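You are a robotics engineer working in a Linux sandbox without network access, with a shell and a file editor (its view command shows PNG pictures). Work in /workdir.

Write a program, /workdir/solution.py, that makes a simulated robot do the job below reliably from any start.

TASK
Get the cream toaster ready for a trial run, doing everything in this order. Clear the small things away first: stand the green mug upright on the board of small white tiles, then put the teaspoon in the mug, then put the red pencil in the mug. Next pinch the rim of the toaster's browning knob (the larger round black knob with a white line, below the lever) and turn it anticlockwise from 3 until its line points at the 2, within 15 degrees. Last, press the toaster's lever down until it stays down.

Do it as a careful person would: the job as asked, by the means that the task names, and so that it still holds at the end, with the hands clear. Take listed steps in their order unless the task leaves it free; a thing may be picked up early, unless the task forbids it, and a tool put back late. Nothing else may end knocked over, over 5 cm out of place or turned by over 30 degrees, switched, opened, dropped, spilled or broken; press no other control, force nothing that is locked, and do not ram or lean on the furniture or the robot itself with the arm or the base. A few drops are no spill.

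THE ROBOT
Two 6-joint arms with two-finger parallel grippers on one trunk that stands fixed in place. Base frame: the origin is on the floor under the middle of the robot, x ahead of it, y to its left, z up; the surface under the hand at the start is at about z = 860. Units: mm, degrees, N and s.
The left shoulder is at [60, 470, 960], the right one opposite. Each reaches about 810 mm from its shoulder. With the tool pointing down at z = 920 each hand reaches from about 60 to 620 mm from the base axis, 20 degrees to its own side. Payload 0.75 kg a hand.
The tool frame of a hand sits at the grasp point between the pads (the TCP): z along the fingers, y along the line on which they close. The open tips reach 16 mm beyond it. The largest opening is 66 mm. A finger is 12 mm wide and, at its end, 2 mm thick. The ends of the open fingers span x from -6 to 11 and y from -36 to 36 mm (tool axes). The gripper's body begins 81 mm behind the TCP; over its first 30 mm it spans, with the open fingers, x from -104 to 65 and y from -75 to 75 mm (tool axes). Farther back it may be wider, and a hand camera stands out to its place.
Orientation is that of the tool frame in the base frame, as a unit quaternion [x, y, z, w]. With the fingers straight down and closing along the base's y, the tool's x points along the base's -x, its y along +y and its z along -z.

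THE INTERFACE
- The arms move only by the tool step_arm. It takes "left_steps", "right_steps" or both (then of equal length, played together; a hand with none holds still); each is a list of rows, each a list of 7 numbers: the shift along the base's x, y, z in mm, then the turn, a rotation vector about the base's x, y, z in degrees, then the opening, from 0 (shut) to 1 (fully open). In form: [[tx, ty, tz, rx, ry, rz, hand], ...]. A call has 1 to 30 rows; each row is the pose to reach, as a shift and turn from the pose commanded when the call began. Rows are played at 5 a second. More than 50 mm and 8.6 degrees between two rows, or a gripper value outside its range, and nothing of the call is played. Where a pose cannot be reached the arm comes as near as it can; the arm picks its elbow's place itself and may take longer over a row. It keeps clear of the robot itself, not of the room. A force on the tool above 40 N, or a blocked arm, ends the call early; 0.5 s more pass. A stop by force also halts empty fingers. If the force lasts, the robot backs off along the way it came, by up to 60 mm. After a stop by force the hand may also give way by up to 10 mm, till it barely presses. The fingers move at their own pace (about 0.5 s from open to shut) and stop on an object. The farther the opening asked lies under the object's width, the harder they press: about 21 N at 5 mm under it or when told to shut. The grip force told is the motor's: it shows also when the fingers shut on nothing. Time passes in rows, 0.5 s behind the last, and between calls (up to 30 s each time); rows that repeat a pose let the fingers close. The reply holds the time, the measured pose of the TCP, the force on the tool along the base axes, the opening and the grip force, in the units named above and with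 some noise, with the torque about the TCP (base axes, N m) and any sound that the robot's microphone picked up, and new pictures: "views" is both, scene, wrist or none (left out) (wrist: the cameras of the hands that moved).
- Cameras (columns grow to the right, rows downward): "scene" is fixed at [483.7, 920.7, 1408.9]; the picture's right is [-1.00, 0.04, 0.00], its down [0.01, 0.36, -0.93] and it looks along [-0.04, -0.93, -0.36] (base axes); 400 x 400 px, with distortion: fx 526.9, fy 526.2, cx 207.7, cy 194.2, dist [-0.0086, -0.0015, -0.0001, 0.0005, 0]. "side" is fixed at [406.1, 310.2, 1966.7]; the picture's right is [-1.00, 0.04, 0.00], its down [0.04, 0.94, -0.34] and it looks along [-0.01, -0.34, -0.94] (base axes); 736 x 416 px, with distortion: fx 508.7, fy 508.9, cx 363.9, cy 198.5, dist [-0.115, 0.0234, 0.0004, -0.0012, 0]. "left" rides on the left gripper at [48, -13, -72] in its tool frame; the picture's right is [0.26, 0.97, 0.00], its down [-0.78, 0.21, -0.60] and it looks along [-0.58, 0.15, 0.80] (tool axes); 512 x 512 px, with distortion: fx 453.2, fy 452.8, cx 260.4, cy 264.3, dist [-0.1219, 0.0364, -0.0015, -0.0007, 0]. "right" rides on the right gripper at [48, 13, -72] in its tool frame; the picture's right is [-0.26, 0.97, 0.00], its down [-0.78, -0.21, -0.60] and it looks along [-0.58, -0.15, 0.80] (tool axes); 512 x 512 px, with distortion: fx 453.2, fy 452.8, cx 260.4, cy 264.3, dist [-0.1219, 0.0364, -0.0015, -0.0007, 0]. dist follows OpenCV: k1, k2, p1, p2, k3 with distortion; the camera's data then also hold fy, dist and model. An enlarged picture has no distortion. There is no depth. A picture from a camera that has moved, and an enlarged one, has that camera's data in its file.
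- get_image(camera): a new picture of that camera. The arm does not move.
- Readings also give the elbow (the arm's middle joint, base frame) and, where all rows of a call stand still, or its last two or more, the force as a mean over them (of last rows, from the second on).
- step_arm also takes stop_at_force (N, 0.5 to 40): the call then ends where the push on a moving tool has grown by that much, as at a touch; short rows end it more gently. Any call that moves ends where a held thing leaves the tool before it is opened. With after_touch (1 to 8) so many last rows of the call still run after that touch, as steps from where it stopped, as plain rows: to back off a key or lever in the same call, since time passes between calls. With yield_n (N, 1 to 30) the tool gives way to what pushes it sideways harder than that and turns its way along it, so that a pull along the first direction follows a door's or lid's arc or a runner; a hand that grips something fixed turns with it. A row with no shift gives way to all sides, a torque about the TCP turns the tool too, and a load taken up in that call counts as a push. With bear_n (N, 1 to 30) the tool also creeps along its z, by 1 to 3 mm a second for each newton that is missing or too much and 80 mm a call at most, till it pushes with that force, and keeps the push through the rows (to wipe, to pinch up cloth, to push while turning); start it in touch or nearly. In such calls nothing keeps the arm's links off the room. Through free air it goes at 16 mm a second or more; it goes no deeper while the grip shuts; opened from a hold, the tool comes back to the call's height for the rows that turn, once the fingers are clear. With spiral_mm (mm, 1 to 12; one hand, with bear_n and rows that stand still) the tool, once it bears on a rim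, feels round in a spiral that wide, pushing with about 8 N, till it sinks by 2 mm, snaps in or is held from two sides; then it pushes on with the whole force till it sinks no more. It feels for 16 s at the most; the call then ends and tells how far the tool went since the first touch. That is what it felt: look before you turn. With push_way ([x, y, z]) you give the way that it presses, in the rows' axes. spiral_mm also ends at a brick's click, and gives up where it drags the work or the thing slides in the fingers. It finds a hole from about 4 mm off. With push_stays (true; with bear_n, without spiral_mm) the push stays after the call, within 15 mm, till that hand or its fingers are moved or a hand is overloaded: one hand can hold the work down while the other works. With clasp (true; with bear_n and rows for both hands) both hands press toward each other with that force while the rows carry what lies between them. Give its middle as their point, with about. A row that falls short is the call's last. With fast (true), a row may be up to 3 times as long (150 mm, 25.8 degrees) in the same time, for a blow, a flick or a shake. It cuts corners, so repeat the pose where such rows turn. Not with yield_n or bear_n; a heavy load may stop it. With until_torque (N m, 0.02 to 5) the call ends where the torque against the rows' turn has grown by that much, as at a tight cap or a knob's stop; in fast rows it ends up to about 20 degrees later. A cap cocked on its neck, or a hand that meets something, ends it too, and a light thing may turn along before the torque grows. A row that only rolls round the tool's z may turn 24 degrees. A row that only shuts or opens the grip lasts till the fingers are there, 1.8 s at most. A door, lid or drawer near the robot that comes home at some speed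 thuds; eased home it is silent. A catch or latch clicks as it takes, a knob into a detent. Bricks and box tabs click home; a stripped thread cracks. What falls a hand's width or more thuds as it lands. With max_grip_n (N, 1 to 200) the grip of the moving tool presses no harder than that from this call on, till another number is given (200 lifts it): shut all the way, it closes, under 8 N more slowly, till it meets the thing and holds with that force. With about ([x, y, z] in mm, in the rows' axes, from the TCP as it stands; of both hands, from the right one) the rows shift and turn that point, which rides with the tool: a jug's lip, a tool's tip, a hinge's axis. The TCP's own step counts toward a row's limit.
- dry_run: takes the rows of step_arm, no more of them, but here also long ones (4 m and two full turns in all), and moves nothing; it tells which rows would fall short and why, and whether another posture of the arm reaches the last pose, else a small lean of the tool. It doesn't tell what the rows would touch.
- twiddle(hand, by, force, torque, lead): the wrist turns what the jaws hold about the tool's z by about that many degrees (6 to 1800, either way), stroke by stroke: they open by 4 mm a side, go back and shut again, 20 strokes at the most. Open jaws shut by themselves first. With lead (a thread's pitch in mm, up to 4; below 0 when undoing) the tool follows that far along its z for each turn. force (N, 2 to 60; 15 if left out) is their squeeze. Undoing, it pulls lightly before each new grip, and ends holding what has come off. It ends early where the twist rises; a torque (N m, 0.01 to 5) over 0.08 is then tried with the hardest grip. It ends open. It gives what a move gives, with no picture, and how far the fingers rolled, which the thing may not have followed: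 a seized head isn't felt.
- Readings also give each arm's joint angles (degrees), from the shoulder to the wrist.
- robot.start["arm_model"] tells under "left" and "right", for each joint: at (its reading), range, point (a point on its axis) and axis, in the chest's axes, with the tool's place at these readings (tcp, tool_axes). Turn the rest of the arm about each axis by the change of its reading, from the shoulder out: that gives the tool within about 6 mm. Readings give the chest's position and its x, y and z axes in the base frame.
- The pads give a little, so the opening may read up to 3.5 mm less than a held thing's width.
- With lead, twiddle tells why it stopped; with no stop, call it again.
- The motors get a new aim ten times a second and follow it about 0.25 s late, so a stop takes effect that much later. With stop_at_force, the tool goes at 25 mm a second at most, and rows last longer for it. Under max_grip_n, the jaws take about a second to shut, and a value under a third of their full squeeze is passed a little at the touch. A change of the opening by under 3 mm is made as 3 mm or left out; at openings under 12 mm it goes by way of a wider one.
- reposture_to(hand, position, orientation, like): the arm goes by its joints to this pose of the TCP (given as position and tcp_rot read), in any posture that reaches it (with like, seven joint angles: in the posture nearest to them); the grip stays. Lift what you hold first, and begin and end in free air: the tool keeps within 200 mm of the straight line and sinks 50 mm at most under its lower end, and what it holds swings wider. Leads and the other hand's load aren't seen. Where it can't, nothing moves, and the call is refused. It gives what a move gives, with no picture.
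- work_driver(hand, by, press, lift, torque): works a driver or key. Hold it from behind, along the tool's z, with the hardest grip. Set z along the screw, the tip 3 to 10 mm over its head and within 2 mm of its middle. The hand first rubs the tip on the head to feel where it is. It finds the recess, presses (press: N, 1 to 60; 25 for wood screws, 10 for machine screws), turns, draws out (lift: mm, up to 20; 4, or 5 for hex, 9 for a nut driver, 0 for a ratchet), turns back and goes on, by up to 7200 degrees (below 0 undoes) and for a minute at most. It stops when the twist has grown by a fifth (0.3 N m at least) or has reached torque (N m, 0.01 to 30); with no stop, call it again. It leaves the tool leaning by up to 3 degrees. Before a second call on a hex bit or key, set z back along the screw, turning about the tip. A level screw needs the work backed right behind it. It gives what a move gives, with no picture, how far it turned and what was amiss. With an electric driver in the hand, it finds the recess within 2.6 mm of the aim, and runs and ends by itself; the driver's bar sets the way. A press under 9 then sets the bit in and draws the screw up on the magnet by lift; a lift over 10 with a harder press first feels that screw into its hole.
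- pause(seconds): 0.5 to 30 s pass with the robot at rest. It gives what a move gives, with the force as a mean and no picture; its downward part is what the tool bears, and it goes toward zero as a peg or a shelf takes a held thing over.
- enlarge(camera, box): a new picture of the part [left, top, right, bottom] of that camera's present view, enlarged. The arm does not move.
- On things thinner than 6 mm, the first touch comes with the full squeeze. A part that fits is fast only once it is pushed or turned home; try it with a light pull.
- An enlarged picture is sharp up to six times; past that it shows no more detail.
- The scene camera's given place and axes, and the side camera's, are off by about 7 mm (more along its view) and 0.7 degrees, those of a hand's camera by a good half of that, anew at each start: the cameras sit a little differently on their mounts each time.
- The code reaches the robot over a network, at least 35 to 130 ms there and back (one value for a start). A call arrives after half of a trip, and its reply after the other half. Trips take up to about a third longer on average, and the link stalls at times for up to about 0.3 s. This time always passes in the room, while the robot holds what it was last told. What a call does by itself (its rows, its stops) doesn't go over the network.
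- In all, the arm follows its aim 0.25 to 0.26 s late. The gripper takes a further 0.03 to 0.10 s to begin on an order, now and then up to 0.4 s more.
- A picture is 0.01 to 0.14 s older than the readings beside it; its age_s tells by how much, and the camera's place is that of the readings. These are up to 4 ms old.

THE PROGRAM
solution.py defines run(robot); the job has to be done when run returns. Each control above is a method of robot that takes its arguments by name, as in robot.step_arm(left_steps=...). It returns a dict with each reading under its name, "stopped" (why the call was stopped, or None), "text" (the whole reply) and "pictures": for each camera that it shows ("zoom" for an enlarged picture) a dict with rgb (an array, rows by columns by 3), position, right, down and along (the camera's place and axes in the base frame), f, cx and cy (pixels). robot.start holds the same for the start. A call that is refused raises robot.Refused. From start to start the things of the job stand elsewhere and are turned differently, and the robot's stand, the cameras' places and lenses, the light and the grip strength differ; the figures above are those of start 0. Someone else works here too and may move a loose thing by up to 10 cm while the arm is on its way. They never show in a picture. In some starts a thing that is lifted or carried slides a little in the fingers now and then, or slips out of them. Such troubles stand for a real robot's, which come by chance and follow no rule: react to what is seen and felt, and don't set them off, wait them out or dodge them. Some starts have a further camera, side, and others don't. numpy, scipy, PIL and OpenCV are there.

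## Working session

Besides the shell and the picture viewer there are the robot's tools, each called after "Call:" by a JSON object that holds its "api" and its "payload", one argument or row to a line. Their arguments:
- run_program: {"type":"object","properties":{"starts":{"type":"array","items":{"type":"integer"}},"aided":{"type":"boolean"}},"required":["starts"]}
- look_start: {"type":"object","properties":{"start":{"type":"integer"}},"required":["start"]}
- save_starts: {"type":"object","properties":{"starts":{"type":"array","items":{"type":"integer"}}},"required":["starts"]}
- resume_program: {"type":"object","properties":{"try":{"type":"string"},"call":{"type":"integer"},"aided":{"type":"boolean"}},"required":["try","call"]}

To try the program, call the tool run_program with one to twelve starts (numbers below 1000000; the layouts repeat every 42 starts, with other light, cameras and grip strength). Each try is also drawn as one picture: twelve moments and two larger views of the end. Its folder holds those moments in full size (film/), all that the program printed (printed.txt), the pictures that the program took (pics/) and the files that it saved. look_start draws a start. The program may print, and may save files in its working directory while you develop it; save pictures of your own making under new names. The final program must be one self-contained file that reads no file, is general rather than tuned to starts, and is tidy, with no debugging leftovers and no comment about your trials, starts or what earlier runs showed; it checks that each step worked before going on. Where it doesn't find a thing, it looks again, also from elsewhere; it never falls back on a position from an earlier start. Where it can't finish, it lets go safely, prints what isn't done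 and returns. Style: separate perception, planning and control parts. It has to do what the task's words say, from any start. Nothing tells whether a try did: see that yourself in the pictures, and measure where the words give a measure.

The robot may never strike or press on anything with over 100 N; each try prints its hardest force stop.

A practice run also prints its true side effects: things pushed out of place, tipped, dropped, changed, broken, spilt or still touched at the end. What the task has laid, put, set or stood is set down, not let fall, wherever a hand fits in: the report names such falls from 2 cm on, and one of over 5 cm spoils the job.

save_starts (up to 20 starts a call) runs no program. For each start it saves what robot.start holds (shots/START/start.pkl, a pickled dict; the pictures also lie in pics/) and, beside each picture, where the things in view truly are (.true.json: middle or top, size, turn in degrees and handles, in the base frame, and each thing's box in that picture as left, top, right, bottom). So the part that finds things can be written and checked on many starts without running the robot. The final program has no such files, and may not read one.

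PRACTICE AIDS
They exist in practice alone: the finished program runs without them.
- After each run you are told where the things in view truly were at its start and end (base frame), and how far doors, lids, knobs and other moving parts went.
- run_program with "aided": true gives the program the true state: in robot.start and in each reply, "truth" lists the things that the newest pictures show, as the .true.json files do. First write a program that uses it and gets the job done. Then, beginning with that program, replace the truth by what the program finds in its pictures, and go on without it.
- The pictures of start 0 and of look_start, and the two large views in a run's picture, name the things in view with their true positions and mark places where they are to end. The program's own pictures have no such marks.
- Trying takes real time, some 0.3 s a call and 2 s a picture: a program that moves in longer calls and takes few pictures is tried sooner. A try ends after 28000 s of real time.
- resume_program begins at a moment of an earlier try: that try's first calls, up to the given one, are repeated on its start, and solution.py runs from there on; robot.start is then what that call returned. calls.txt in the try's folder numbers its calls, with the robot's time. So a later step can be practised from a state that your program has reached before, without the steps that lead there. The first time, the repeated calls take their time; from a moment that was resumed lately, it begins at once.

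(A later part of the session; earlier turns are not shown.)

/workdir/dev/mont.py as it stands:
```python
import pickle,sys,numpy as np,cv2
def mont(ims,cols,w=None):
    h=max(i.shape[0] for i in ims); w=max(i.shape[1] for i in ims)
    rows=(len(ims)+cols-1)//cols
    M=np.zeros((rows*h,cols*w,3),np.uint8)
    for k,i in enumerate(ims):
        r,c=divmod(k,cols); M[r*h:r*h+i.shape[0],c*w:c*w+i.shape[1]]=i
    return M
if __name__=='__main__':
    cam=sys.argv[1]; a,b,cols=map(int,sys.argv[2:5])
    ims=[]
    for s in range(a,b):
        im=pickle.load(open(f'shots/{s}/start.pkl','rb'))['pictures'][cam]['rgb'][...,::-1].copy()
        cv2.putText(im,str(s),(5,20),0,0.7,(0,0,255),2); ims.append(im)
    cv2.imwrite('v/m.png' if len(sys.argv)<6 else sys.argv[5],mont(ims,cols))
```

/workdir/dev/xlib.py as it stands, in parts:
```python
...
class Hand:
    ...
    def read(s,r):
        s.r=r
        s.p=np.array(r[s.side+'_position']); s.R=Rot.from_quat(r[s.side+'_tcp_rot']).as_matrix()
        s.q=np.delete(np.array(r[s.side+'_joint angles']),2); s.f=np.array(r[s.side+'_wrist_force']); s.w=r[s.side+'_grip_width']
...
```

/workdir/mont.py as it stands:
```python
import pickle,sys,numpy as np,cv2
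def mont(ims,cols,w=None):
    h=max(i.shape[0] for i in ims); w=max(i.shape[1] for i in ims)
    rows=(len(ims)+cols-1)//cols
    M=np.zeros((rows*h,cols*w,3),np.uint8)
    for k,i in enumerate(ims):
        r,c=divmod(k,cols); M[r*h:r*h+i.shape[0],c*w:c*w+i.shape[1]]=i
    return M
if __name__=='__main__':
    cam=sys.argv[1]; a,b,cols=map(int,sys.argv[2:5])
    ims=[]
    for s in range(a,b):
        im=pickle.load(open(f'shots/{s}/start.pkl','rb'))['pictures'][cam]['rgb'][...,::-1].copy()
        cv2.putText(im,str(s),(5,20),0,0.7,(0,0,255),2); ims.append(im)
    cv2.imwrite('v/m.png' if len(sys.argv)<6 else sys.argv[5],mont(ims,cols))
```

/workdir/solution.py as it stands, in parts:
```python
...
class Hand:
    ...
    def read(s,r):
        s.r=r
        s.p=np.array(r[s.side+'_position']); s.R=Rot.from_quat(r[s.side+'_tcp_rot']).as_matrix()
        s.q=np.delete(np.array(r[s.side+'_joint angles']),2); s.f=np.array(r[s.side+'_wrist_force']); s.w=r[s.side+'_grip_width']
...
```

```bash
mkdir -p /workdir/src && cd /workdir && cat > src/p1_base.py <<'E'
"""Get the toaster ready: mug on the tile board, spoon and pencil in the mug, knob to 2, lever down.

Units are mm, degrees and N. A pose is a 4x4 matrix in the base frame; most helpers also take stacks of them.
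"""
import cv2
import numpy as np
from scipy.optimize import least_squares
from scipy.spatial.transform import Rotation

# ======================================================================================================
# Sizes of the things
# ======================================================================================================

BENCH = 860.0                   # height of the bench top
CLUTTER = 45.0                  # low things on the bench stay under this height
WORK_AREA = (260, 800, -500, 480)

BOARD_HALF = (120.0, 90.0)
BOARD_HEIGHT = 22.0
TILE_PITCH = (77.0, 59.0)
GROUT = 3.8

# The mug's frame lies in the middle of its foot, with x towards the handle.
MUG_RADIUS = 39.0
MUG_HEIGHT = 95.0
MUG_WALL = 4.0
MUG_FLOOR = 7.0
MUG_HANDLE = 77.0

# The toaster's frame lies on the bench under the knob's front, with x into the toaster.
TOASTER_MIDDLE = (141.0, 30.0)
TOASTER_HALF = (130.0, 85.0)
TOASTER_HEIGHT = 190.0
KNOB_HEIGHT = 38.0
KNOB_RADIUS = 13.5
LEVER = (-9.5, 30.0, 163.0)
LEVER_TRAVEL = 76.0


# ======================================================================================================
# Geometry
# ======================================================================================================

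def identity(shape=()):
    return np.tile(np.eye(4), tuple(shape) + (1, 1))


def turn(axis, degrees):
    """Rotation about the x, y or z axis."""
    angle = np.radians(degrees)
    i, j = {"x": (1, 2), "y": (2, 0), "z": (0, 1)}[axis]
    pose = identity(np.shape(angle))
    pose[..., i, i] = pose[..., j, j] = np.cos(angle)
    pose[..., j, i] = np.sin(angle)
    pose[..., i, j] = -np.sin(angle)
    return pose


def shift(x=0.0, y=0.0, z=0.0):
    vector = np.stack(np.broadcast_arrays(x, y, z), -1)
    pose = identity(vector.shape[:-1])
    pose[..., :3, 3] = vector
    return pose


def placed(x, y, z, yaw):
    return shift(x, y, z) @ turn("z", yaw)


def from_step(step):
    """The pose of a shift followed by a rotation vector."""
    pose = shift(*step[:3])
    pose[:3, :3] = Rotation.from_rotvec(step[3:], degrees=True).as_matrix()
    return pose


def step_between(start, end):
    """Shift and rotation vector, along the base axes, that lead from one pose to another."""
    change = end[..., :3, :3] @ np.swapaxes(start[..., :3, :3], -1, -2)
    return np.concatenate([origin(end) - origin(start), Rotation.from_matrix(change).as_rotvec(degrees=True)], -1)


def stepped(pose, step):
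    """The pose after a shift and a rotation about its own origin, both along the base axes."""
    result = from_step(step) @ pose
    result[:3, 3] = origin(pose) + step[:3]
    return result


def origin(pose):
    return pose[..., :3, 3]


def yaw_of(pose):
    return np.degrees(np.arctan2(pose[..., 1, 0], pose[..., 0, 0]))


def inverse(pose):
    result = identity(pose.shape[:-2])
    result[..., :3, :3] = np.swapaxes(pose[..., :3, :3], -1, -2)
    result[..., :3, 3] = -(origin(pose)[..., None, :] @ pose[..., :3, :3])[..., 0, :]
    return result


def carry(pose, points):
    """Points given in a pose's frame, in the frame that the pose is given in."""
    return np.asarray(points, float) @ np.swapaxes(pose[..., :3, :3], -1, -2) + origin(pose)[..., None, :]


def pointing(azimuth, pitch, roll=0.0):
    """Orientation whose z points along an azimuth, pitched down; unrolled, a hand's camera is underneath."""
    return turn("z", azimuth) @ turn("y", pitch) @ turn("x", roll) @ turn("y", 90.0)


def norm(vectors):
    return np.linalg.norm(vectors, axis=-1)


def wrapped(degrees):
    return (degrees + 180.0) % 360.0 - 180.0


def grid(*axes):
    """All combinations of the given values, one to a row."""
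    return np.stack(np.meshgrid(*axes, indexing="ij"), -1).reshape(-1, len(axes)).astype(float)


def ramp(values, zero, one):
    return np.clip((values - zero) / (one - zero), 0.0, 1.0)


class Setback(Exception):
    """An attempt did not work out; the step may be tried again."""

E
cat > src/p2_vision.py <<'E'

# ======================================================================================================
# Perception
# ======================================================================================================

def camera_pose(picture):
    pose = shift(*picture["position"])
    pose[:3, :3] = Rotation.from_matrix(np.c_[picture["right"], picture["down"], picture["along"]]).as_matrix()
    return pose


def finger_corners(opening):
    """Corners of both fingers in the tool frame, with a small margin."""
    sections = ((17.5, -7.5, 7.5, -1.5, 4), (-30, -23, 20, 1, 21), (-46, -28, 30, 2, 25))
    finger = np.array([(x, opening / 2 + y, z) for z, *sides in sections for x in sides[:2] for y in sides[2:]])
    return [finger, finger * (1, -1, 1)]


class View:
    """An undistorted picture, its camera's pose, and colour cues measured against the bench's wood."""

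    def __init__(self, picture, pose=None, hidden=()):
        self.pose = camera_pose(picture) if pose is None else pose
        self.focal = np.array([picture["f"], picture.get("fy", picture["f"])])
        self.centre = np.array([picture["cx"], picture["cy"]])
        matrix = np.vstack([np.c_[np.diag(self.focal), self.centre], (0, 0, 1)])
        distortion = np.array(picture.get("dist", np.zeros(5)), float)
        self.rgb = cv2.undistort(picture["rgb"], matrix, distortion).astype(np.float32)
        self.valid = (cv2.undistort(np.ones(self.rgb.shape[:2], np.float32), matrix, distortion) > 0.99).astype(np.uint8)
        for corners in hidden:
            cv2.fillConvexPoly(self.valid, cv2.convexHull(self.project(corners).astype(np.int32)), 0)
        self.cues = self._colour_cues()

    def _colour_cues(self):
        red, green, blue = np.moveaxis(np.log(cv2.GaussianBlur(self.rgb, (0, 0), 0.8) + 4), -1, 0)
        warmth, greenness = red - blue, green - (red + blue) / 2
        wood = (np.abs(warmth - 0.53) < 0.24) & (np.abs(greenness - 0.06) < 0.07) & (green > 4.3) & (self.valid > 0)
        enough = wood.sum() > 2000
        warmth -= np.median(warmth[wood]) if enough else 0.45
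        greenness -= np.median(greenness[wood]) if enough else 0.06
        light = green - (np.median(green[wood]) if enough else 5.0)
        grey = ramp(-warmth, 0.08, 0.24) * ramp(greenness, 0.2, 0.1)
        cues = {"grey": grey,
                "white": grey * ramp(light, -0.15, 0.1),
                "green": ramp(greenness, 0.1, 0.3),
                "red": ramp(-greenness, 0.08, 0.25),
                "dark": ramp(-light, 0.2, 0.8),
                "seen": np.ones_like(grey)}
        return {name: (cue * self.valid).astype(np.float32) for name, cue in cues.items()}

    @property
    def eye(self):
        return origin(self.pose)

    def project(self, points):
        local = (points - self.eye) @ self.pose[:3, :3]
        return np.clip(local[..., :2] / np.maximum(local[..., 2:], 1.0), -9, 9) * self.focal + self.centre

    def pixels_per_mm(self, point):
        return self.focal[0] / norm(point - self.eye)

    def sample(self, image, points):
        """An image's values where points in space show in it; zero outside."""
        pixels = self.project(points).astype(np.float32).reshape(-1, points.shape[-2], 2)
        parts = [cv2.remap(image, pixels[i:i + 30000], None, cv2.INTER_LINEAR) for i in range(0, len(pixels), 30000)]
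        return np.concatenate(parts).reshape(points.shape[:-1])

    def shows(self, points):
        return self.sample(self.cues["seen"], points) > 0.9


def scores(view, pattern, poses, blur=0.0, count=None):
    """How well a pattern, a list of (cue, weight, points), fits at each pose."""
    sigma = max(0.3, blur * view.pixels_per_mm(np.median(origin(poses), 0)))
    total = 0.0
    for cue, weight, points in pattern:
        image = cv2.GaussianBlur(view.cues[cue], (0, 0), sigma)
        some = points[np.random.default_rng(0).permutation(len(points))[:count]]
        parts = np.array_split(poses, 1 + len(poses) * len(some) // 500000)
        total = total + weight * np.concatenate([view.sample(image, carry(part, some)).mean(1) for part in parts])
    return total


def search(view, pattern, area, height, yaws, step):
    """The pose on a level plane at which a pattern fits best, and its score, found from coarse to fine."""
    spots = grid(np.arange(area[0], area[1] + 1e-6, step), np.arange(area[2], area[3] + 1e-6, step), [height])
    spots = spots[view.shows(spots[:, None])[:, 0]] if len(spots) > 400 else spots
    if not len(spots):
        return None, 0.0
    trials = np.c_[np.repeat(spots, len(yaws), 0), np.tile(yaws, len(spots))]
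    stride = np.array([step, step, 0, yaws[1] - yaws[0] if len(yaws) > 1 else 0])
    around = grid(*[(-1, 0, 1) if size else (0,) for size in stride])
    count, keep = 24, 60
    while True:
        fits = scores(view, pattern, placed(*trials.T), stride[0] / 3, count)
        best = trials[np.argsort(-fits)[:keep]]
        if stride[0] < 0.3:
            return placed(*best[0]), fits.max()
        stride = stride * 0.6
        trials = np.unique((best[:, None] + around * stride).reshape(-1, 4).round(3), axis=0)
        count, keep = count * 3, max(3, keep // 3)


def area_around(point, reach):
    return point[0] - reach, point[0] + reach, point[1] - reach, point[1] + reach


# ------------------------------------------------------------------------------------------ tile board

def find_board(view, area):
    points = grid(np.arange(-140, 141, 7), np.arange(-110, 111, 7), [0])
    inside = (np.abs(points[:, :2]) < np.array(BOARD_HALF) - 3).all(1)
    pattern = [("white", 1.0, points[inside]), ("white", -1.0, points[~inside])]
    pose, score = search(view, pattern, area, BENCH + BOARD_HEIGHT, np.arange(0, 180, 10), 14)
    return pose if score > 0.45 else None


def tile_edges():
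    """Points along the edges of all tiles, and the directions that lead off the tiles there."""
    half = (np.array([*TILE_PITCH, GROUT]) - GROUT) / 2
    middles = grid((-1, 0, 1), (-1, 0, 1), [0]) * (*TILE_PITCH, 0)
    sides = np.array([(1, 0, 0), (-1, 0, 0), (0, 1, 0), (0, -1, 0)], float)
    edges = [(middle + (side + side[[1, 0, 2]] * along) * half, side)
             for middle in middles for side in sides for along in np.linspace(-0.76, 0.76, 8)]
    return map(np.array, zip(*edges))


def measure_board(view, board):
    """All six freedoms of the board's pose, fitted to the edges of its tiles; None if they do not fit."""
    points, normals = tile_edges()
    blue = cv2.GaussianBlur(view.rgb[..., 2], (0, 0), 0.7) * view.valid
    white = np.percentile(view.sample(blue, carry(board, 0.8 * points)), 80)
    for reach in (16, 10, 6, 3, 2, 2):
        offsets = np.arange(-reach - 0.6, reach + 0.61, 0.2)
        lines = carry(board, points[:, None] + normals[:, None] * offsets[:, None])
        profile = view.sample(blue, lines)
        inner, outer = profile[:, :-6], profile[:, 6:]
        fall = (inner - outer) * (inner > 0.65 * white) * (outer > 0.35 * white) * view.shows(lines).all(1)[:, None]
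        rating = np.minimum(fall, 0.06 * white) * np.exp(-(offsets[3:-3] / reach) ** 2) if reach > 3 else fall
        found = fall.max(1) > 0.03 * white
        if found.sum() < 130:
            return None
        edges = lines[np.arange(len(lines)), rating.argmax(1) + 3][found]

        def misfit(step):
            eye, *seen = carry(inverse(board @ from_step(step)), np.vstack([view.eye, edges]))
            rays = np.array(seen) - eye
            hits = eye - rays * (eye[2] / rays[:, 2:])
            return np.r_[((hits - points[found]) * normals[found]).sum(1), step * reach / (60, 60, 60, 15, 15, 15)]

        fit = least_squares(misfit, np.zeros(6), loss="cauchy", f_scale=reach / 6, max_nfev=12)
        board = board @ from_step(fit.x)
    return board if (np.abs(fit.fun[:-6]) < 0.6).sum() > 125 else None


# ------------------------------------------------------------------------------------------ calibration

OFFSET_SPREAD = np.array([1.2, 0.5, 0.5, 2.5, 2.0, 2.5])
MOUNT_SPREAD = np.array([3.0, 3.0, 3.0, 0.35, 0.35, 0.35])


def calibrate(chains, sightings, board):
    """Fit each arm's joint offsets and camera mount, and the board's pose, to sightings of the board.

    A sighting is (chain, joint readings, board's pose in the camera frame). Returns the board and each misfit.
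    """
    spread = np.r_[np.tile(np.r_[OFFSET_SPREAD, MOUNT_SPREAD], len(chains)), 50, 50, 10]
    groups = [[s[1:] for s in sightings if s[0] is chain] for chain in chains]

    def board_at(x):
        return board @ placed(x[-3], x[-2], 0, x[-1])

    def misfits(x):
        steps = []
        for chain, group, errors in zip(chains, groups, x[:-3].reshape(-1, 12)):
            if group:
                joints, seen = map(np.array, zip(*group))
                cameras = chain.forward(joints + errors[:6]) @ chain.nominal_mount @ from_step(errors[6:])
                steps.append(step_between(board_at(x), cameras @ seen) * (1, 1, 1, 3, 3, 3))
        return np.vstack(steps)

    x = np.zeros(len(spread))
    for scale in (10.0, 1.5):
        x = least_squares(lambda x: np.r_[misfits(x).ravel(), 0.6 * x / spread], x, loss="cauchy", f_scale=scale,
                          x_scale=spread, max_nfev=25).x
    for chain, errors in zip(chains, x[:-3].reshape(-1, 12)):
        chain.offsets, chain.mount = errors[:6], chain.nominal_mount @ from_step(errors[6:])
    return board_at(x), norm(misfits(x))

E
cat > src/p3_plan.py <<'E'

# ======================================================================================================
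# Planning
# ======================================================================================================

UPPER_ARM = (59.55, 0.0, 300.0)
FOREARM = 300.0
HAND = 199.8
FULL_OPENING = 66.0
JOINT_LOW = np.array([-60, -75, 28, -165, 15, -168.0])
JOINT_HIGH = np.array([120, 66, 150, 165, 108, 168.0])
JOINT_EFFORT = np.array([1.0, 1.0, 0.7, 0.5, 0.5, 0.3])
PARKED = np.array([-20, -35, 100, 0, 90, 0.0])


class Chain:
    """Kinematics and shape of one arm, with the corrections found by calibration."""

    def __init__(self, side, mount):
        self.sign = 1 if side == "right" else -1
        self.shoulder = shift(60, -470 * self.sign, 960)
        self.nominal_mount = self.mount = mount
        self.offsets = np.zeros(6)

    def frames(self, joints):
        """Poses of the upper arm, the forearm and the tool."""
        q1, q2, q3, q4, q5, q6 = np.moveaxis(joints, -1, 0)
        upper = self.shoulder @ turn("z", self.sign * q1) @ turn("y", q2)
        fore = upper @ shift(*UPPER_ARM) @ turn("y", q3 - 90)
        wrist = fore @ shift(FOREARM) @ turn("x", self.sign * q4) @ turn("y", q5) @ turn("x", self.sign * q6)
        return upper, fore, wrist @ shift(HAND) @ turn("y", 90.0)

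    def forward(self, joints):
        return self.frames(joints)[2]

    def solve(self, pose):
        """Joint angles for tool poses, elbow up and wrist unflipped; NaN where a pose is too far."""
        x, y, z = np.moveaxis(origin(pose) - HAND * pose[..., :3, 2] - origin(self.shoulder), -1, 0)
        radius, length = np.hypot(x, y), np.hypot(UPPER_ARM[0], UPPER_ARM[2])
        span = np.hypot(radius, z)
        with np.errstate(invalid="ignore"):
            rise = np.arctan2(z, radius) + np.arccos((length ** 2 + span ** 2 - FOREARM ** 2) / (2 * length * span))
        azimuth = np.degrees(np.arctan2(y, x))
        lean = np.degrees(np.arctan2(UPPER_ARM[2], UPPER_ARM[0]) - rise)
        dip = np.degrees(np.arctan2(length * np.sin(rise) - z, radius - length * np.cos(rise)))
        rest = turn("y", -dip) @ turn("z", -azimuth) @ pose @ turn("y", -90.0)
        twist = np.degrees(np.arctan2(rest[..., 1, 0], -rest[..., 2, 0]))
        bend = np.degrees(np.arccos(np.clip(rest[..., 0, 0], -1, 1)))
        roll = np.degrees(np.arctan2(rest[..., 0, 1], rest[..., 0, 2]))
        return np.stack([self.sign * azimuth, lean, dip - lean + 90, self.sign * twist, bend, self.sign * roll], -1)

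    def balls(self, joints, opening, load=None):
        """Centres and radii of balls that cover the arm, and which of them may come down to the bench."""
        body = [(x, y, -88, 17) for x in (-11, 13) for y in (-62, -37, -12, 12, 37, 62)]
        body += [(57, 13 * self.sign, -81, 14), (35, 13 * self.sign, -88, 9), (-62, 0, -122, 20)]
        body += [(-87, y, -113, 25) for y in (-8, 8)] + [(0, 0, -120, 32), (0, 0, -160, 35), (0, 0, -200, 38)]
        finger = ((0, 1, 11, 6), (0, 4, -2, 9), (-8, 9, -22, 11), (8, 9, -22, 11), (-15, 13, -46, 14), (16, 13, -46, 14))
        low = [(x, side * (opening / 2 + y), z, r) for side in (-1, 1) for x, y, z, r in finger]
        low += [] if load is None else list(load)
        parts = [np.array([(0, 0, z, 45) for z in (100, 170, 240, 300)], float),
                 np.array([(x, 0, 0, 34) for x in range(0, 300, 45)], float), np.array(body + low, float)]
        centres = np.concatenate([carry(frame, part[:, :3]) for frame, part in zip(self.frames(joints), parts)], -2)
        radii = np.vstack(parts)[:, 3]
        return centres, radii, np.arange(len(radii)) >= len(radii) - len(low)

    def gravity(self, joints):
        """Rough torques of the arm's own weight about its joints, in N m."""
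        upper, fore, tool = self.frames(joints)
        elbow, wrist = origin(fore), origin(tool) - HAND * tool[:3, 2]
        masses = ((0.79, carry(upper, [(21, 0, 226)])[0]), (0.74, carry(fore, [(188, 0, 0)])[0]),
                  (0.96, carry(tool, [(-17, 0, -100)])[0]))
        bend = (fore @ turn("x", self.sign * joints[3]))[:3, 1]
        hinges = ((origin(upper), upper[:3, 1], 0), (elbow, upper[:3, 1], 1), (wrist, self.sign * fore[:3, 0], 2),
                  (wrist, bend, 2))
        torques = [sum(np.cross(at - pivot, (0, 0, -9.81e-3 * mass)) @ axis for mass, at in masses[first:])
                   for pivot, axis, first in hinges]
        return np.array([0, *torques, 0])


def within_limits(joints):
    return ((joints >= JOINT_LOW) & (joints <= JOINT_HIGH)).all(-1)


def effort(start, end):
    return norm((end - start) * JOINT_EFFORT)


class Block:
    """An upright box with rounded corners, from the bench up to a height; with no sides left, a cylinder."""

    def __init__(self, pose, half, top, rounding=0.0):
        self.to_local, self.half, self.top, self.rounding = inverse(pose), np.array(half) - rounding, top, rounding

    def distance(self, points):
        beyond = np.abs(carry(self.to_local, points)[..., :2]) - self.half
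        aside = norm(np.maximum(beyond, 0)) + np.minimum(beyond.max(-1), 0) - self.rounding
        above = points[..., 2] - self.top
        return np.hypot(np.maximum(aside, 0), np.maximum(above, 0)) + np.minimum(np.maximum(aside, above), 0)


class Room:
    """What an arm has to keep clear of."""

    def __init__(self, blocks, floor):
        self.blocks, self.floor = blocks, floor

    def clearance(self, chain, joints, opening, load=None, reaching=False):
        """Least distance to anything; when reaching, the fingers and their load may go below the floor."""
        centres, radii, low = chain.balls(joints, opening, load)
        gaps = np.where(low & reaching, np.inf, centres[..., 2] - self.floor)
        for block in self.blocks:
            gaps = np.minimum(gaps, block.distance(centres))
        from_column = norm(centres[..., 11:, :2] - origin(chain.shoulder)[:2]) - 90
        gaps[..., 11:] = np.minimum(gaps[..., 11:], from_column)
        return (gaps - radii).min(-1)

    def in_sight(self, eyes, target):
        """Whether the lines from the eyes to a target pass by all blocks that do not hold the target."""
        line = target + (eyes[:, None] - target) * np.linspace(0.1, 1, 12)[:, None]
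        others = [block for block in self.blocks if block.distance(target[None])[0] > 0]
        return np.all([np.ones(len(eyes), bool)] + [block.distance(line).min(1) > 8 for block in others], 0)


def plan_route(chain, room, start, goal, opening, load=None, margin=18.0):
    """Corners of a path through joint space that keeps clear of the room."""
    ends = room.clearance(chain, np.array([start, goal]), opening, load)

    def clear(corners):
        path = np.vstack([np.linspace(a, b, 2 + int(effort(a, b) / 2.5)) for a, b in zip(corners, corners[1:])])
        needed = np.minimum(margin, np.minimum(ends[0] + effort(start, path), ends[1] + effort(goal, path)) - 4)
        return (room.clearance(chain, path, opening, load) >= needed).all()

    if clear([start, goal]):
        return np.array([start, goal])
    rng = np.random.default_rng(0)
    for shares, spread in (([0.5], 12), ([0.5], 25), ([0.1, 0.9], 15), ([0.1, 0.9], 30)):
        middles = start + np.array(shares)[:, None] * (goal - start)
        vias = middles + rng.normal((0, -spread / 2, 0, 0, 0, 0), spread, (300, len(shares), 6))
        vias = vias[within_limits(vias).all(1)]
        vias = vias[(room.clearance(chain, vias, opening, load) > margin).all(1)]
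        routes = [np.vstack([start, via, goal]) for via in vias]
        for route in sorted(routes, key=lambda route: effort(route[:-1], route[1:]).sum())[:60]:
            if clear(route):
                return route
    raise Setback("no free path for the arm")


def plan_line(chain, start, end, pitch=8.0):
    """Joint angles along the straight way between two tool poses."""
    step = step_between(start, end)
    count = 2 + int(max(norm(step[:3]), 3 * norm(step[3:])) / pitch)
    path = chain.solve(np.array([stepped(start, step * share) for share in np.linspace(0, 1, count)]))
    if not (np.abs(np.diff(path, axis=0)) < 20).all():
        raise Setback("the arm cannot follow a straight line there")
    return path


def viewpoints(chain, room, target, distances, elevations, azimuths=(0, 360), count=6000):
    """Joint angles that show a target between the open fingers, with the distance and elevation of each."""
    rng = np.random.default_rng(int(np.abs(target).sum()))
    distance, elevation, azimuth, roll = (rng.uniform(*span, count) for span in (distances, elevations, azimuths, (0, 360)))
    cameras = shift(*target) @ pointing(azimuth, elevation, roll) @ shift(z=-distance) @ turn("x", -8.0)
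    joints = chain.solve(cameras @ inverse(chain.mount))
    good = np.flatnonzero(within_limits(joints))[:1500]
    good = good[(room.clearance(chain, joints[good], FULL_OPENING) > 25) & room.in_sight(origin(cameras[good]), target)]
    return joints[good], distance[good], elevation[good]

E
cat > src/p4_control.py <<'E'

# ======================================================================================================
# Control
# ======================================================================================================

SAG = np.array([0.0, 0.17, 0.085, 0.5, 0.3, 0.0])          # degrees a joint gives per N m of weight
FRICTION = np.array([0.17, 0.52, 0.5, 0.16, 0.25, 0.18])   # degrees a moving joint trails its aim
LOADED_FRICTION = np.array([0.0, 0.06, 0.0, 0.0, 0.0, 0.0])


class Arm:
    """Moves one arm along joint paths, making up for its soft, sticking joints."""

    def __init__(self, robot, side):
        self.robot, self.side = robot, side
        self.reply = robot.start
        self.chain = Chain(side, inverse(self._read_pose()) @ camera_pose(robot.start["pictures"][side]))
        self.opening = FULL_OPENING
        self.heading = np.ones(6)
        self.trim = np.zeros((2, 6))
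        self.aim = None

    # -------------------------------------------------------------------------------------- readings

    def _read_pose(self):
        pose = shift(*self.reply[self.side + "_position"])
        pose[:3, :3] = Rotation.from_quat(self.reply[self.side + "_tcp_rot"]).as_matrix()
        return pose

    @property
    def readings(self):
        """Joint angles as the motors tell them; the tool's pose gives them more finely than their own list."""
        listed = np.delete(self.reply[self.side + "_joint angles"], 2)
        solved = self.chain.solve(self._read_pose())
        return solved if (np.abs(solved - listed) < 3).all() else listed

    @property
    def joints(self):
        return self.readings + self.chain.offsets

    @property
    def pose(self):
        return self.chain.forward(self.joints)

    @property
    def width(self):
        return self.reply[self.side + "_grip_width"]

    def view(self):
        """A new picture from the hand's camera, with the fingers masked."""
        picture = self.robot.get_image(camera=self.side)["pictures"][self.side]
        fingers = [carry(self.pose, corners) for corners in finger_corners(self.width)]
        return View(picture, self.pose @ self.chain.mount, fingers)

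    # -------------------------------------------------------------------------------------- commands

    def _take_aim(self):
        """Make the commanded pose known, by commanding the pose that the arm is in."""
        self.aim = self._read_pose()
        self.reply = self.robot.reposture_to(
            hand=self.side, position=origin(self.aim).tolist(), like=list(self.reply[self.side + "_joint angles"]),
            orientation=Rotation.from_matrix(self.aim[:3, :3]).as_quat().tolist())

    def _play(self, aims, **options):
        """Play commanded poses as rows; False if the robot ended the call early."""
        for first in range(0, len(aims), 30):
            part = np.array(aims[first:first + 30])
            rows = np.c_[step_between(self.aim, part), np.full(len(part), self.opening / FULL_OPENING)]
            self.reply = self.robot.step_arm(**{self.side + "_steps": rows.tolist()}, views="none", **options)
            self.aim = part[-1]
            if self.reply["stopped"] or "out of reach" in self.reply["text"]:
                self.aim = None
                return False
        return True

    def _lag(self, joints):
        """How far each joint comes to rest from its aim, given the way it last moved."""
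        weight = self.chain.gravity(joints)
        learned = np.where(self.heading > 0, *self.trim)
        return SAG * weight - self.heading * (FRICTION + LOADED_FRICTION * np.abs(weight)) + learned

    def follow(self, path, speed=150.0, free=True):
        """Move along the corners of a joint path, easing in and out; in free air, learn from the miss."""
        if self.aim is None:
            self._take_aim()
        corners = np.vstack([self.joints, path])
        fine = np.vstack([np.linspace(a, b, 8, endpoint=False) for a, b in zip(corners, corners[1:])] + [corners[-1]])
        tools = self.chain.forward(fine)
        lengths = np.maximum(norm(np.diff(origin(tools), axis=0)), 4 * np.abs(np.diff(fine, axis=0)).max(1))
        marks = np.r_[0, np.cumsum(lengths)]
        shares = np.linspace(0, 1, 2 + int(1.3 * marks[-1] * 5 / speed))[1:]
        eased = marks[-1] * (shares - 0.6 * np.sin(2 * np.pi * shares) / (2 * np.pi))
        goals = np.stack([np.interp(eased, marks, column) for column in fine.T], 1)

        aims, last, moved = [self.aim], corners[0], np.zeros(6, bool)
        for goal in goals:
            moving = np.abs(goal - last) > 0.06
            self.heading = np.where(moving, np.sign(goal - last), self.heading)
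            last, moved = np.where(moving, goal, last), moved | moving
            previous = aims[-1]
            step = step_between(previous, self.chain.forward(goal - self.chain.offsets - self._lag(goal)))
            parts = 1 + int(max(norm(step[:3]) / 48, norm(step[3:]) / 8.3))
            aims += [stepped(previous, step * share) for share in np.arange(1, parts + 1) / parts]
        if not self._play(aims[1:] + aims[-1:]):
            raise Setback(f"the {self.side} arm was stopped: {self.reply['stopped'] or 'out of reach'}")
        if free:
            miss = 0.8 * np.clip(self.joints - goals[-1], -1, 1) * moved
            self.trim = np.clip(self.trim + miss * [self.heading > 0, self.heading < 0], -1.5, 1.5)

    def settle(self, goal, tolerance=1.0):
        """Correct the tool's pose in free air until it is at the goal."""
        for _ in range(4):
            miss = step_between(self.pose, goal)
            if norm(miss[:3]) < tolerance and norm(miss[3:]) < tolerance:
                return
            self.follow(plan_line(self.chain, self.pose, goal)[-1:])

    def glide(self, goal, speed=60.0, free=True):
        self.follow(plan_line(self.chain, self.pose, goal)[1:], speed, free)

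    def grip(self, opening, **options):
        """Open or shut the fingers without moving the arm; returns the width that they come to."""
        if self.aim is None:
            self._take_aim()
        self.opening = opening
        self._play([self.aim] * 3, **options)
        return self.width

E
cat > build.sh <<'E'
#!/bin/bash
# usage: build.sh [extra file]  -> solution.py
cd /workdir; cat src/p1_base.py src/p2*.py src/p3*.py src/p4_control.py ${@} > solution.py; cat src/p1_base.py src/p2*.py src/p3*.py src/p4_control.py $(ls src/p5*.py 2>/dev/null) > dev/lib.py
E
chmod +x build.sh; ./build.sh
cat > dev/common.py <<'E'
import sys,json,glob,pickle,time
sys.path.insert(0,'/workdir/dev')
from lib import *
from mont import mont
np.set_printoptions(precision=1,suppress=True,linewidth=200)
def truth(s):
    T={}
    for f in glob.glob(f'/workdir/shots/{s}/pics/*.true.json'):
        for t in json.load(open(f))['things']: T.setdefault(t['name'],{}).update(t)
    return T
def start(s): return pickle.load(open(f'/workdir/shots/{s}/start.pkl','rb'))
def tposes(T):
    P={}
    if 'mug' in T: t=T['mug']; P['mug']=placed(*t['centre'][:2],t['foot_top_z'][0],t['yaw'])@shift(-19)
    if 'tile sample board' in T: t=T['tile sample board']; P['board']=placed(*t['centre'][:2],882,t['yaw'])
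    for a,b in(('spoon','teaspoon'),('pencil','pencil')):
        if b in T: t=T[b]; P[a]=placed(*t['centre'][:2],860,t['yaw'])
    if 'toaster browning dial' in T: P['toaster']=placed(*T['toaster browning dial']['centre'][:2],860,0)
    elif 'toaster lever' in T: h=T['toaster lever']['handles'][0]; P['toaster']=placed(h[0]+9.5,h[1]-30,860,0)
    return P
E
cat > dev/t1.py <<'E'
from common import *
for s in range(0,40,2):
    st=start(s); P=tposes(truth(s)); v=View(st['pictures']['scene']); t=time.time()
    b=find_board(v,WORK_AREA); t1=time.time()-t
    m=None if b is None else measure_board(v,b)
    print(s,None if b is None else step_between(P['board'],b)[:2],None if b is None else wrapped(2*(yaw_of(b)-yaw_of(P['board'])))/2, None if m is None else origin(m)-origin(P['board']),round(t1,2),round(time.time()-t,2))
E
python dev/t1.py
```

```text
0 [49.5 16.4] -89.43200000000002 None 0.17 0.18
2 [29.4  6.5] -88.97299999999998 None 0.18 0.18
4 [ 1.1 -8.8] -0.5180000000000291 [-0.6 -3.3  3.6] 0.16 0.22
6 [-13.7   9. ] -2.1119999999999663 None 0.17 0.24
8 [-12.2 -23.6] -89.10899999999998 None 0.16 0.16
10 [-0.6 -2.5] 0.2880000000000109 None 0.17 0.23
12 [-0.5  7.7] 0.7549999999999955 [-0.8  8.8 -1.2] 0.16 0.21
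14 [-9.8 -0.6] 0.6629999999999967 [-11.9  -3.9   1.3] 0.16 0.22
16 [-4.   6.6] -7.41700000000003 [7.1 0.3 3.9] 0.16 0.23
18 [-0.5  0.2] -0.5910000000000082 None 0.16 0.23
20 [36.3 -1.2] -89.42099999999999 None 0.16 0.16
22 [-3.9 -5.6] -0.1869999999999976 [-4.5  0.2  8.1] 0.16 0.22
24 [ -4.2 -38.3] 87.6 None 0.16 0.16
26 [  1.2 -15.2] 2.3619999999999948 None 0.16 0.22
28 [ 3.8 -1.3] -0.29899999999997817 None 0.16 0.22
30 [6.  5.9] 0.8249999999999886 None 0.17 0.22
32 [ -4.9 -26.7] -0.15100000000001046 None 0.15 0.22
34 [ -7.4 -28.3] -0.35199999999997544 None 0.16 0.21
36 [-10.4 -31.3] -0.2799999999999727 [-7.7 -7.7 17. ] 0.17 0.23
38 [39.2 33.8] -89.205 None 0.16 0.16
```

```bash
cd /workdir && cat > dev/t2.py <<'E'
from common import *
ims=[]
for s in (0,2,8,24):
    st=start(s); v=View(st['pictures']['scene'])
    ims+=[v.rgb[...,::-1].astype('u1')]+[np.dstack([v.cues[c]]*3).__mul__(255).astype('u1') for c in('white','grey')]+[(np.dstack([v.cues['dark'],v.cues['green'],v.cues['red']])*255).astype('u1')]
cv2.imwrite('v/m.png',mont(ims,4))
E
python dev/t2.py
```

```text
(no output)
```

View /workdir/v/m.png

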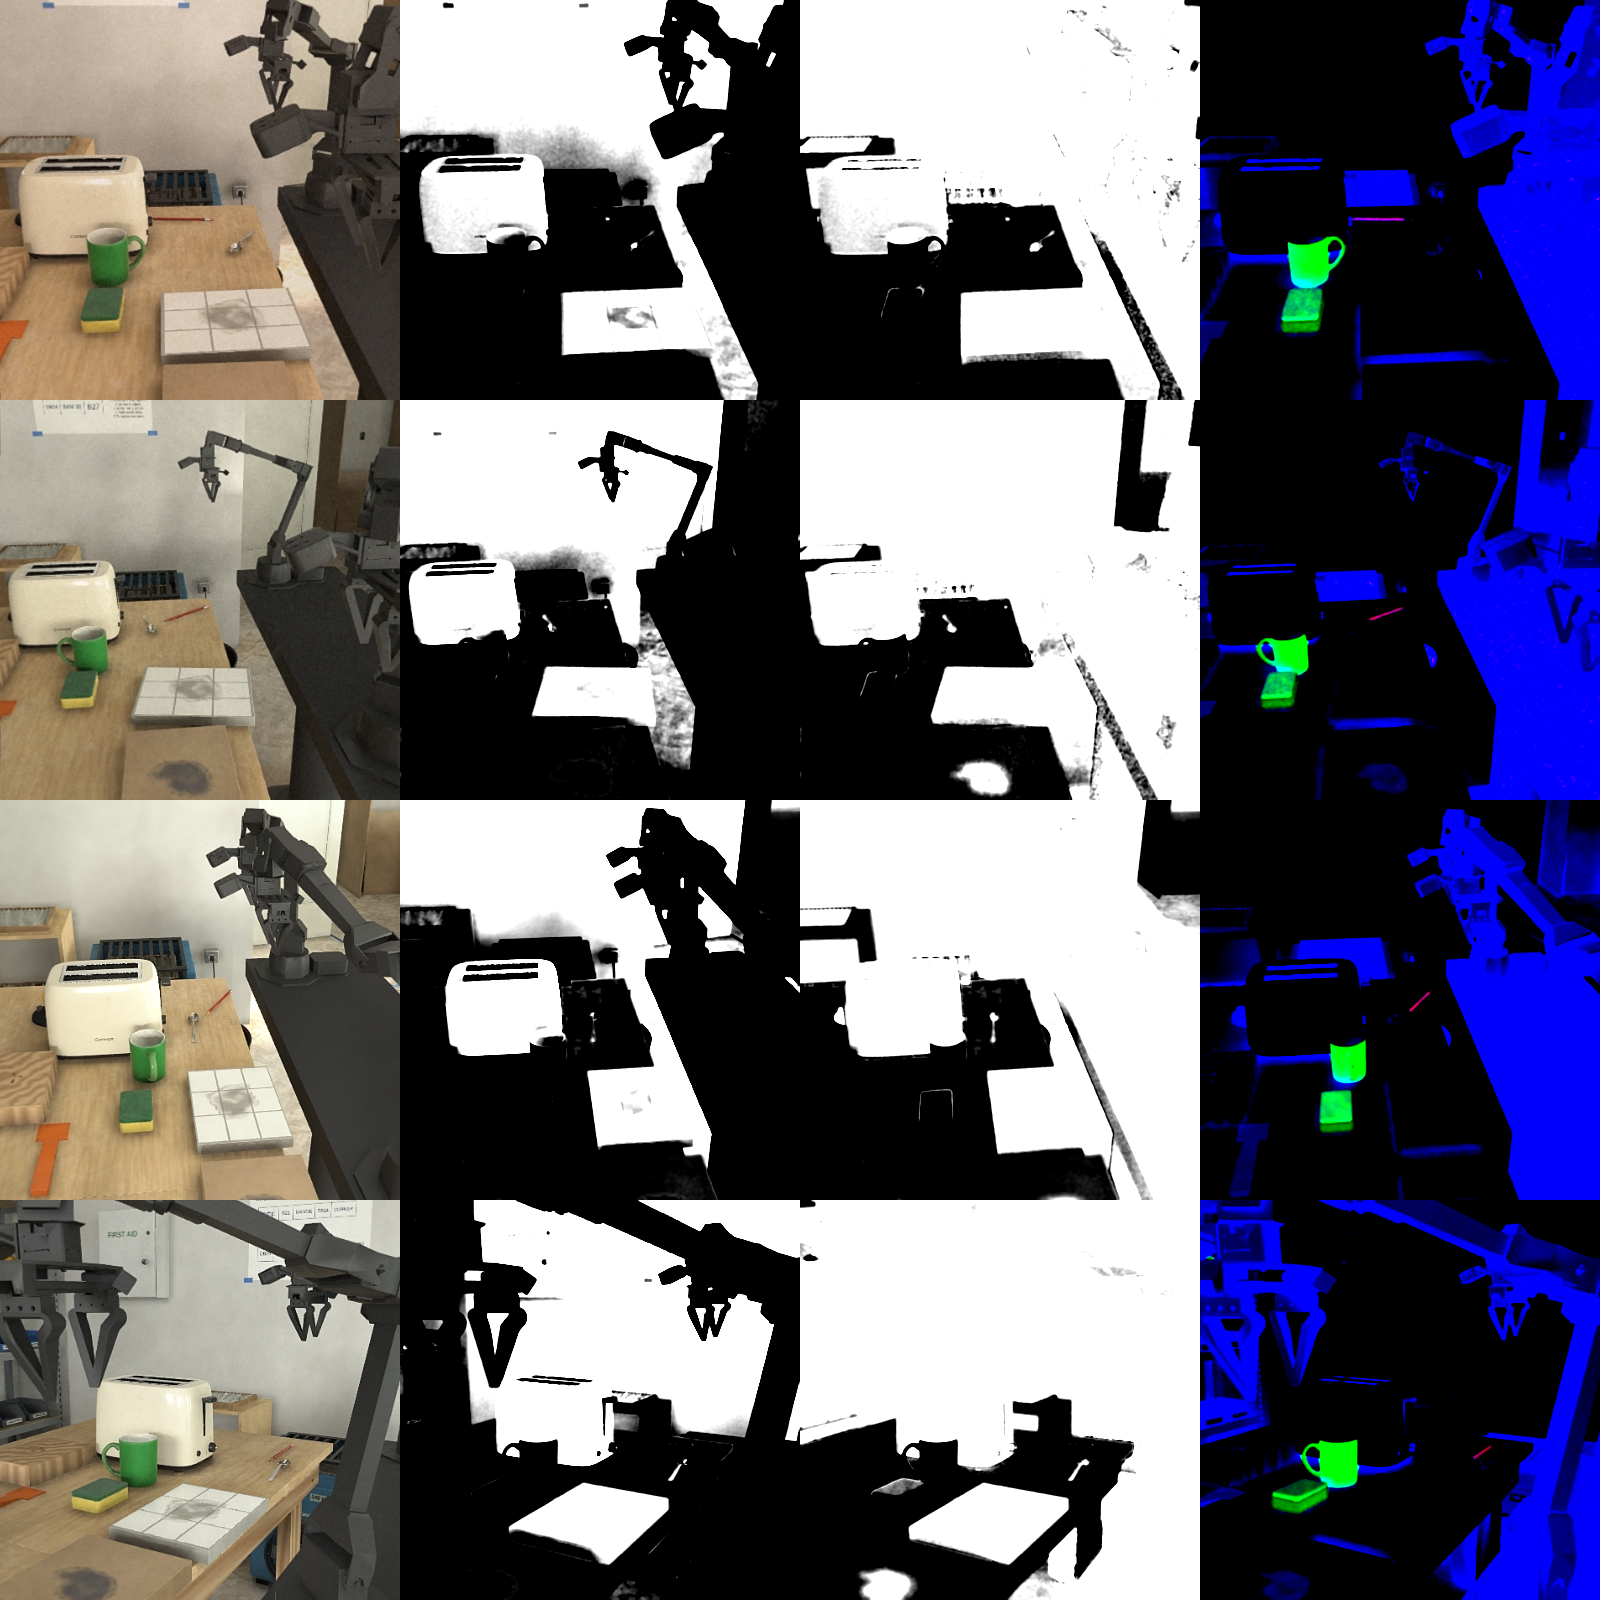

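```bash
cd /workdir && python - <<'E'
import re
p='src/p2_vision.py'; s=open(p).read()
s=s.replace('''        cues = {"grey": grey,
                "white": grey * ramp(light, -0.15, 0.1),
''','''        white = grey * ramp(light, -0.15, 0.1)
        dent = cv2.morphologyEx(light, cv2.MORPH_BLACKHAT, np.ones((11, 11), np.uint8))
        cues = {"grey": grey,
                "white": white,
                "groove": ramp(dent, 0.04, 0.12) * white,
''')
s=s.replace('''    points = grid(np.arange(-140, 141, 7), np.arange(-110, 111, 7), [0])
    inside = (np.abs(points[:, :2]) < np.array(BOARD_HALF) - 3).all(1)
    pattern = [("white", 1.0, points[inside]), ("white", -1.0, points[~inside])]
    pose, score = search(view, pattern, area, BENCH + BOARD_HEIGHT, np.arange(0, 180, 10), 14)
    return pose if score > 0.45 else None
''','''    points = grid(np.arange(-140, 141, 7), np.arange(-112, 113, 7), [0])
    inside = (np.abs(points[:, :2]) < np.array(BOARD_HALF) - 3).all(1)
    joints = np.vstack([grid(np.array([-0.5, 0.5]) * TILE_PITCH[0], np.arange(-84, 85, 4), [0]),
                        grid(np.arange(-112, 113, 4), np.array([-0.5, 0.5]) * TILE_PITCH[1], [0])])
    pattern = [("white", 0.5, points[inside]), ("white", -0.3, points[~inside]),
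               ("groove", 0.8, joints), ("groove", -0.8, points[inside])]
    pose, score = search(view, pattern, area, BENCH + BOARD_HEIGHT, np.arange(0, 180, 8), 11)
    return pose if score > 0.5 else None
''')
s=s.replace("count, keep = 24, 60","count, keep = 40, 150")
open(p,'w').write(s)
E
./build.sh; cat > dev/t1.py <<'E'
from common import *
import lib
S=lib.search
def s2(*a):
    r=S(*a); global sc; sc=r[1]; return r
lib.search=s2
for s in range(0,40):
    st=start(s); P=tposes(truth(s)); v=View(st['pictures']['scene']); t=time.time()
    b=find_board(v,WORK_AREA); t1=time.time()-t
    print(s,None if b is None else np.r_[step_between(P['board'],b)[:2],wrapped(2*(yaw_of(b)-yaw_of(P['board'])))/2],'%.2f %.1fs'%(sc,t1),end=' | ' if s%2==0 else '\n')
E
python dev/t1.py
```

```text
0 [18.4 -3.3  0.4] 0.92 0.9s | 1 [ 3.3 -2.4 -0.3] 0.91 1.0s
2 [-6.6 -8.5  0.4] 0.82 0.9s | 3 [17.8 -1.3  0.1] 0.96 0.9s
4 [-0.3 -9.8 -0.7] 0.95 0.9s | 5 [ -1.9 -44.4  -0.1] 0.65 1.0s
6 [-12.2   4.8  -0.1] 0.91 0.9s | 7 [ 4.5 -8.3 -0.3] 0.95 0.9s
8 [5.6 9.4 0.2] 0.90 0.9s | 9 [13.1 -4.8  0.3] 1.00 0.9s
10 [-2.4 -5.9  0.3] 0.94 0.9s | 11 [ 1.  30.2  0.8] 0.98 0.9s
12 [-1.8 10.2  0.9] 1.07 0.9s | 13 [  5.9 -11.9   0.1] 0.99 0.9s
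14 [-12.2  -4.9   0.3] 0.97 0.9s | 15 [-2.6  9.9 -0.5] 0.82 0.9s
16 [ 5.8 -4.1  0.3] 0.96 0.9s | 17 [ -4.2 -16.5  -0.1] 0.84 0.9s
18 [-2.3  2.1 -0.8] 1.00 0.9s | 19 [-25.9 -29.5  -0.3] 0.78 0.9s
20 [  0.5 -13.5   0.6] 0.84 0.9s | 21 [ -9.2 -19.3  -0.3] 0.85 0.9s
22 [-7.2 -8.1  0.1] 0.99 0.9s | 23 [ 6.4 26.   0.5] 0.85 0.9s
24 [ 1.5 -4.4 -0.6] 0.86 0.9s | 25 [-0.4 19.1 -0.4] 0.80 0.8s
26 [  0.3 -13.2   0.3] 1.00 0.9s | 27 [-0.5 -9.   0.2] 0.95 0.9s
28 [ 2.7 -5.8 -0.6] 0.96 0.9s | 29 [ 11.8 -16.9   0.9] 1.03 0.9s
30 [5.2 5.6 0.5] 0.83 0.9s | 31 [-21.6  12.8  -0.7] 0.96 0.9s
32 [ -7.2 -32.8  -0.5] 0.92 0.8s | 33 [  3.3 -11.3   0.3] 0.98 0.8s
34 [-11.6 -27.5  -0.2] 0.81 0.9s | 35 [ -8.  -21.8   0.7] 0.79 0.9s
36 [-15.1 -26.7   0.1] 0.92 1.0s | 37 [ 5.2 14.7 -0.1] 1.00 1.0s
38 [ 2.6 21.7  0.4] 0.84 0.9s | 39 [ 5.8 -0.5 -0.4] 0.90 0.9s
```

```bash
cd /workdir && cat > dev/t3.py <<'E'
from common import *
class Fake:
    def __init__(s,st): s.start=st
D={}
for s in (0,32,39,25):
    st,log=pickle.load(open(f'runs/004_start{s}/log.pkl','rb')); P=tposes(truth(s))
    arms={k:Arm(Fake(st),k) for k in('left','right')}; D[s]=(st,[])
    t=time.time(); n=0
    for r in log:
        side=r['cmd'][0]
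        if side not in r['pictures']: continue
        a=arms[side]; a.reply=r; n+=1
        if r[side+'_joint angles'][5]<0: continue
        v=View(r['pictures'][side],a.pose@a.chain.mount,[carry(a.pose,c) for c in finger_corners(a.width)])
        b=find_board(v,area_around(origin(P['board']),70))
        if b is not None and abs(wrapped(yaw_of(b)-yaw_of(P['board'])))>90: b=b@turn('z',180.)
        m=None if b is None else measure_board(v,b)
        if m is None: print('miss',s,side,n,b is None)
        else: D[s][1].append((side,a.readings,inverse(v.pose)@m))
    S=[(arms[k].chain,q,m) for k,q,m in D[s][1]]
    B,mis=calibrate([a.chain for a in arms.values()],S,P['board'])
    print(s,n,len(S),'%.1fs'%(time.time()-t),step_between(P['board'],B),mis)
    for a in arms.values(): print('  ',a.chain.offsets,step_between(np.eye(4),inverse(a.chain.nominal_mount)@a.chain.mount),origin(a.chain.nominal_mount))
pickle.dump(D,open('dev/cal2.pkl','wb'))
E
python dev/t3.py
```

```text
0 44 38 12.7s [-0.2  0.1  0.   0.   0.   0.1] [1.3 0.9 1.7 1.3 1.  1.3 1.1 0.7 0.8 0.9 1.4 2.2 1.1 0.8 0.7 1.3 1.  1.2 1.2 0.9 1.6 1.4 1.2 0.8 1.7 1.  2.  1.1 2.  0.8 0.9 0.9 1.6 1.  1.1 1.5 1.7 1.7]
   [-0.1  0.1 -0.2 -0.2  0.6 -3.6] [-0.6 -1.9  1.3 -0.3 -0.2 -0. ] [ 49.1 -12.6 -73.4]
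   [ 1.   0.4  0.1 -2.5 -0.8 -1. ] [-6.2  1.2 -5.5 -0.6  0.2  0.2] [ 47.4  13.4 -72.5]
miss 32 left 1 False
miss 32 left 18 False
miss 32 left 22 True
miss 32 right 42 True
32 44 40 15.1s [-4.8  0.5  0.   0.   0.   0.9] [1.2 0.6 0.9 1.2 1.  0.6 0.7 0.5 0.4 1.1 0.7 1.5 0.8 0.8 0.7 1.1 0.8 0.8 0.4 1.9 0.7 0.7 0.7 0.7 0.6 0.9 0.8 0.3 0.8 0.6 0.3 0.8 0.4 1.5 0.5 0.3 0.7 0.5 0.8 0.9]
   [-1.5 -0.   0.1  3.3  1.9 -2.5] [-4.1  0.6  0.9  0.3 -0.3 -0.1] [ 48.9 -13.5 -73.3]
   [ 0.8  0.4 -0.2 -1.7  1.  -0.8] [-2.6 -2.1  4.1  0.3 -0.1 -0. ] [ 48.1  13.7 -72. ]
39 44 44 13.5s [-0.5 -3.6  0.   0.   0.  -1.2] [0.5 0.7 0.7 0.3 0.8 0.4 1.2 1.1 0.7 0.7 0.7 0.6 0.8 0.8 0.6 0.6 0.5 0.6 1.2 0.6 0.9 0.9 1.2 0.5 1.5 1.6 0.8 0.7 0.9 0.8 0.9 0.6 1.1 0.6 0.8 1.4 0.8 1.1 1.4 0.9 0.7 1.5 0.8 1.4]
   [ 1.3  0.4 -0.3 -1.7 -1.3 -0.8] [-1.  -3.   0.6 -0.   0.   0. ] [ 48.9 -13.4 -73.4]
   [-1.2  0.1 -0.3  0.9  2.8 -0.4] [ 3.1  1.8  2.3 -0.2 -0.2 -0.2] [ 48.1  13.4 -72.5]
miss 25 right 41 True
25 44 40 13.9s [ 0.5 -0.7  0.   0.   0.   0.1] [ 0.7  0.9  0.7  0.8  1.2  1.6  2.   2.3  0.7  1.   1.   1.3  0.7  0.8  0.6  0.8  1.8  1.1  1.2  1.1  1.3  1.5  1.4  0.9 59.4  1.4  1.1  1.   1.2  0.5  0.6  1.5  1.   1.5  0.4  0.7  1.2  0.9  1.3
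  1.6]
   [-0.8 -0.2  0.4  2.3 -0.5  0.6] [-2.6  0.4 -2.3 -0.3 -0.3 -0.2] [ 49.3 -13.1 -73.2]
   [ 0.6 -0.1  0.4 -1.2 -1.3 -2.8] [ 0.8  2.5 -1.6 -0.3  0.  -0. ] [ 48.   13.3 -72.1]
```

```bash
cd /workdir && cat > dev/t4.py <<'E'
from common import *
from t3f import Fake
D=pickle.load(open('dev/cal2.pkl','rb')); ims=[]
for s in (0,32,39,25):
    st,log=pickle.load(open(f'runs/004_start{s}/log.pkl','rb')); P=tposes(truth(s))
    arms={k:Arm(Fake(st),k) for k in('left','right')}
    B,mis=calibrate([a.chain for a in arms.values()],[(arms[k].chain,q,m) for k,q,m in D[s][1]],P['board'])
    for side,a in arms.items():
        vs=[View(r['pictures'][side],a.chain.mount) for r in log if side in r['pictures']]
        im=np.percentile([v.rgb for v in vs],85,axis=0); v=vs[0]; v0=View(st['pictures'][side],a.chain.nominal_mount)
        im=cv2.resize((255*(im[...,::-1]/255)**.6).astype('u1'),None,fx=2,fy=2,interpolation=cv2.INTER_CUBIC)
        tips=np.array([(x,y,16.) for x in(-6,6) for y in(-35,-33,33,35)])
        for w,c in((v,(0,0,255)),(v0,(255,0,0))):
            for p in w.project(tips): cv2.circle(im,tuple((p*2+.5).astype(int)),2,c,-1)
        ims.append(im[220:560])
cv2.imwrite('v/m.png',mont(ims,2))
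E
cat > dev/t3f.py <<'E'
class Fake:
    def __init__(s,st): s.start=st
E
python dev/t4.py
```

```text
(no output)
```

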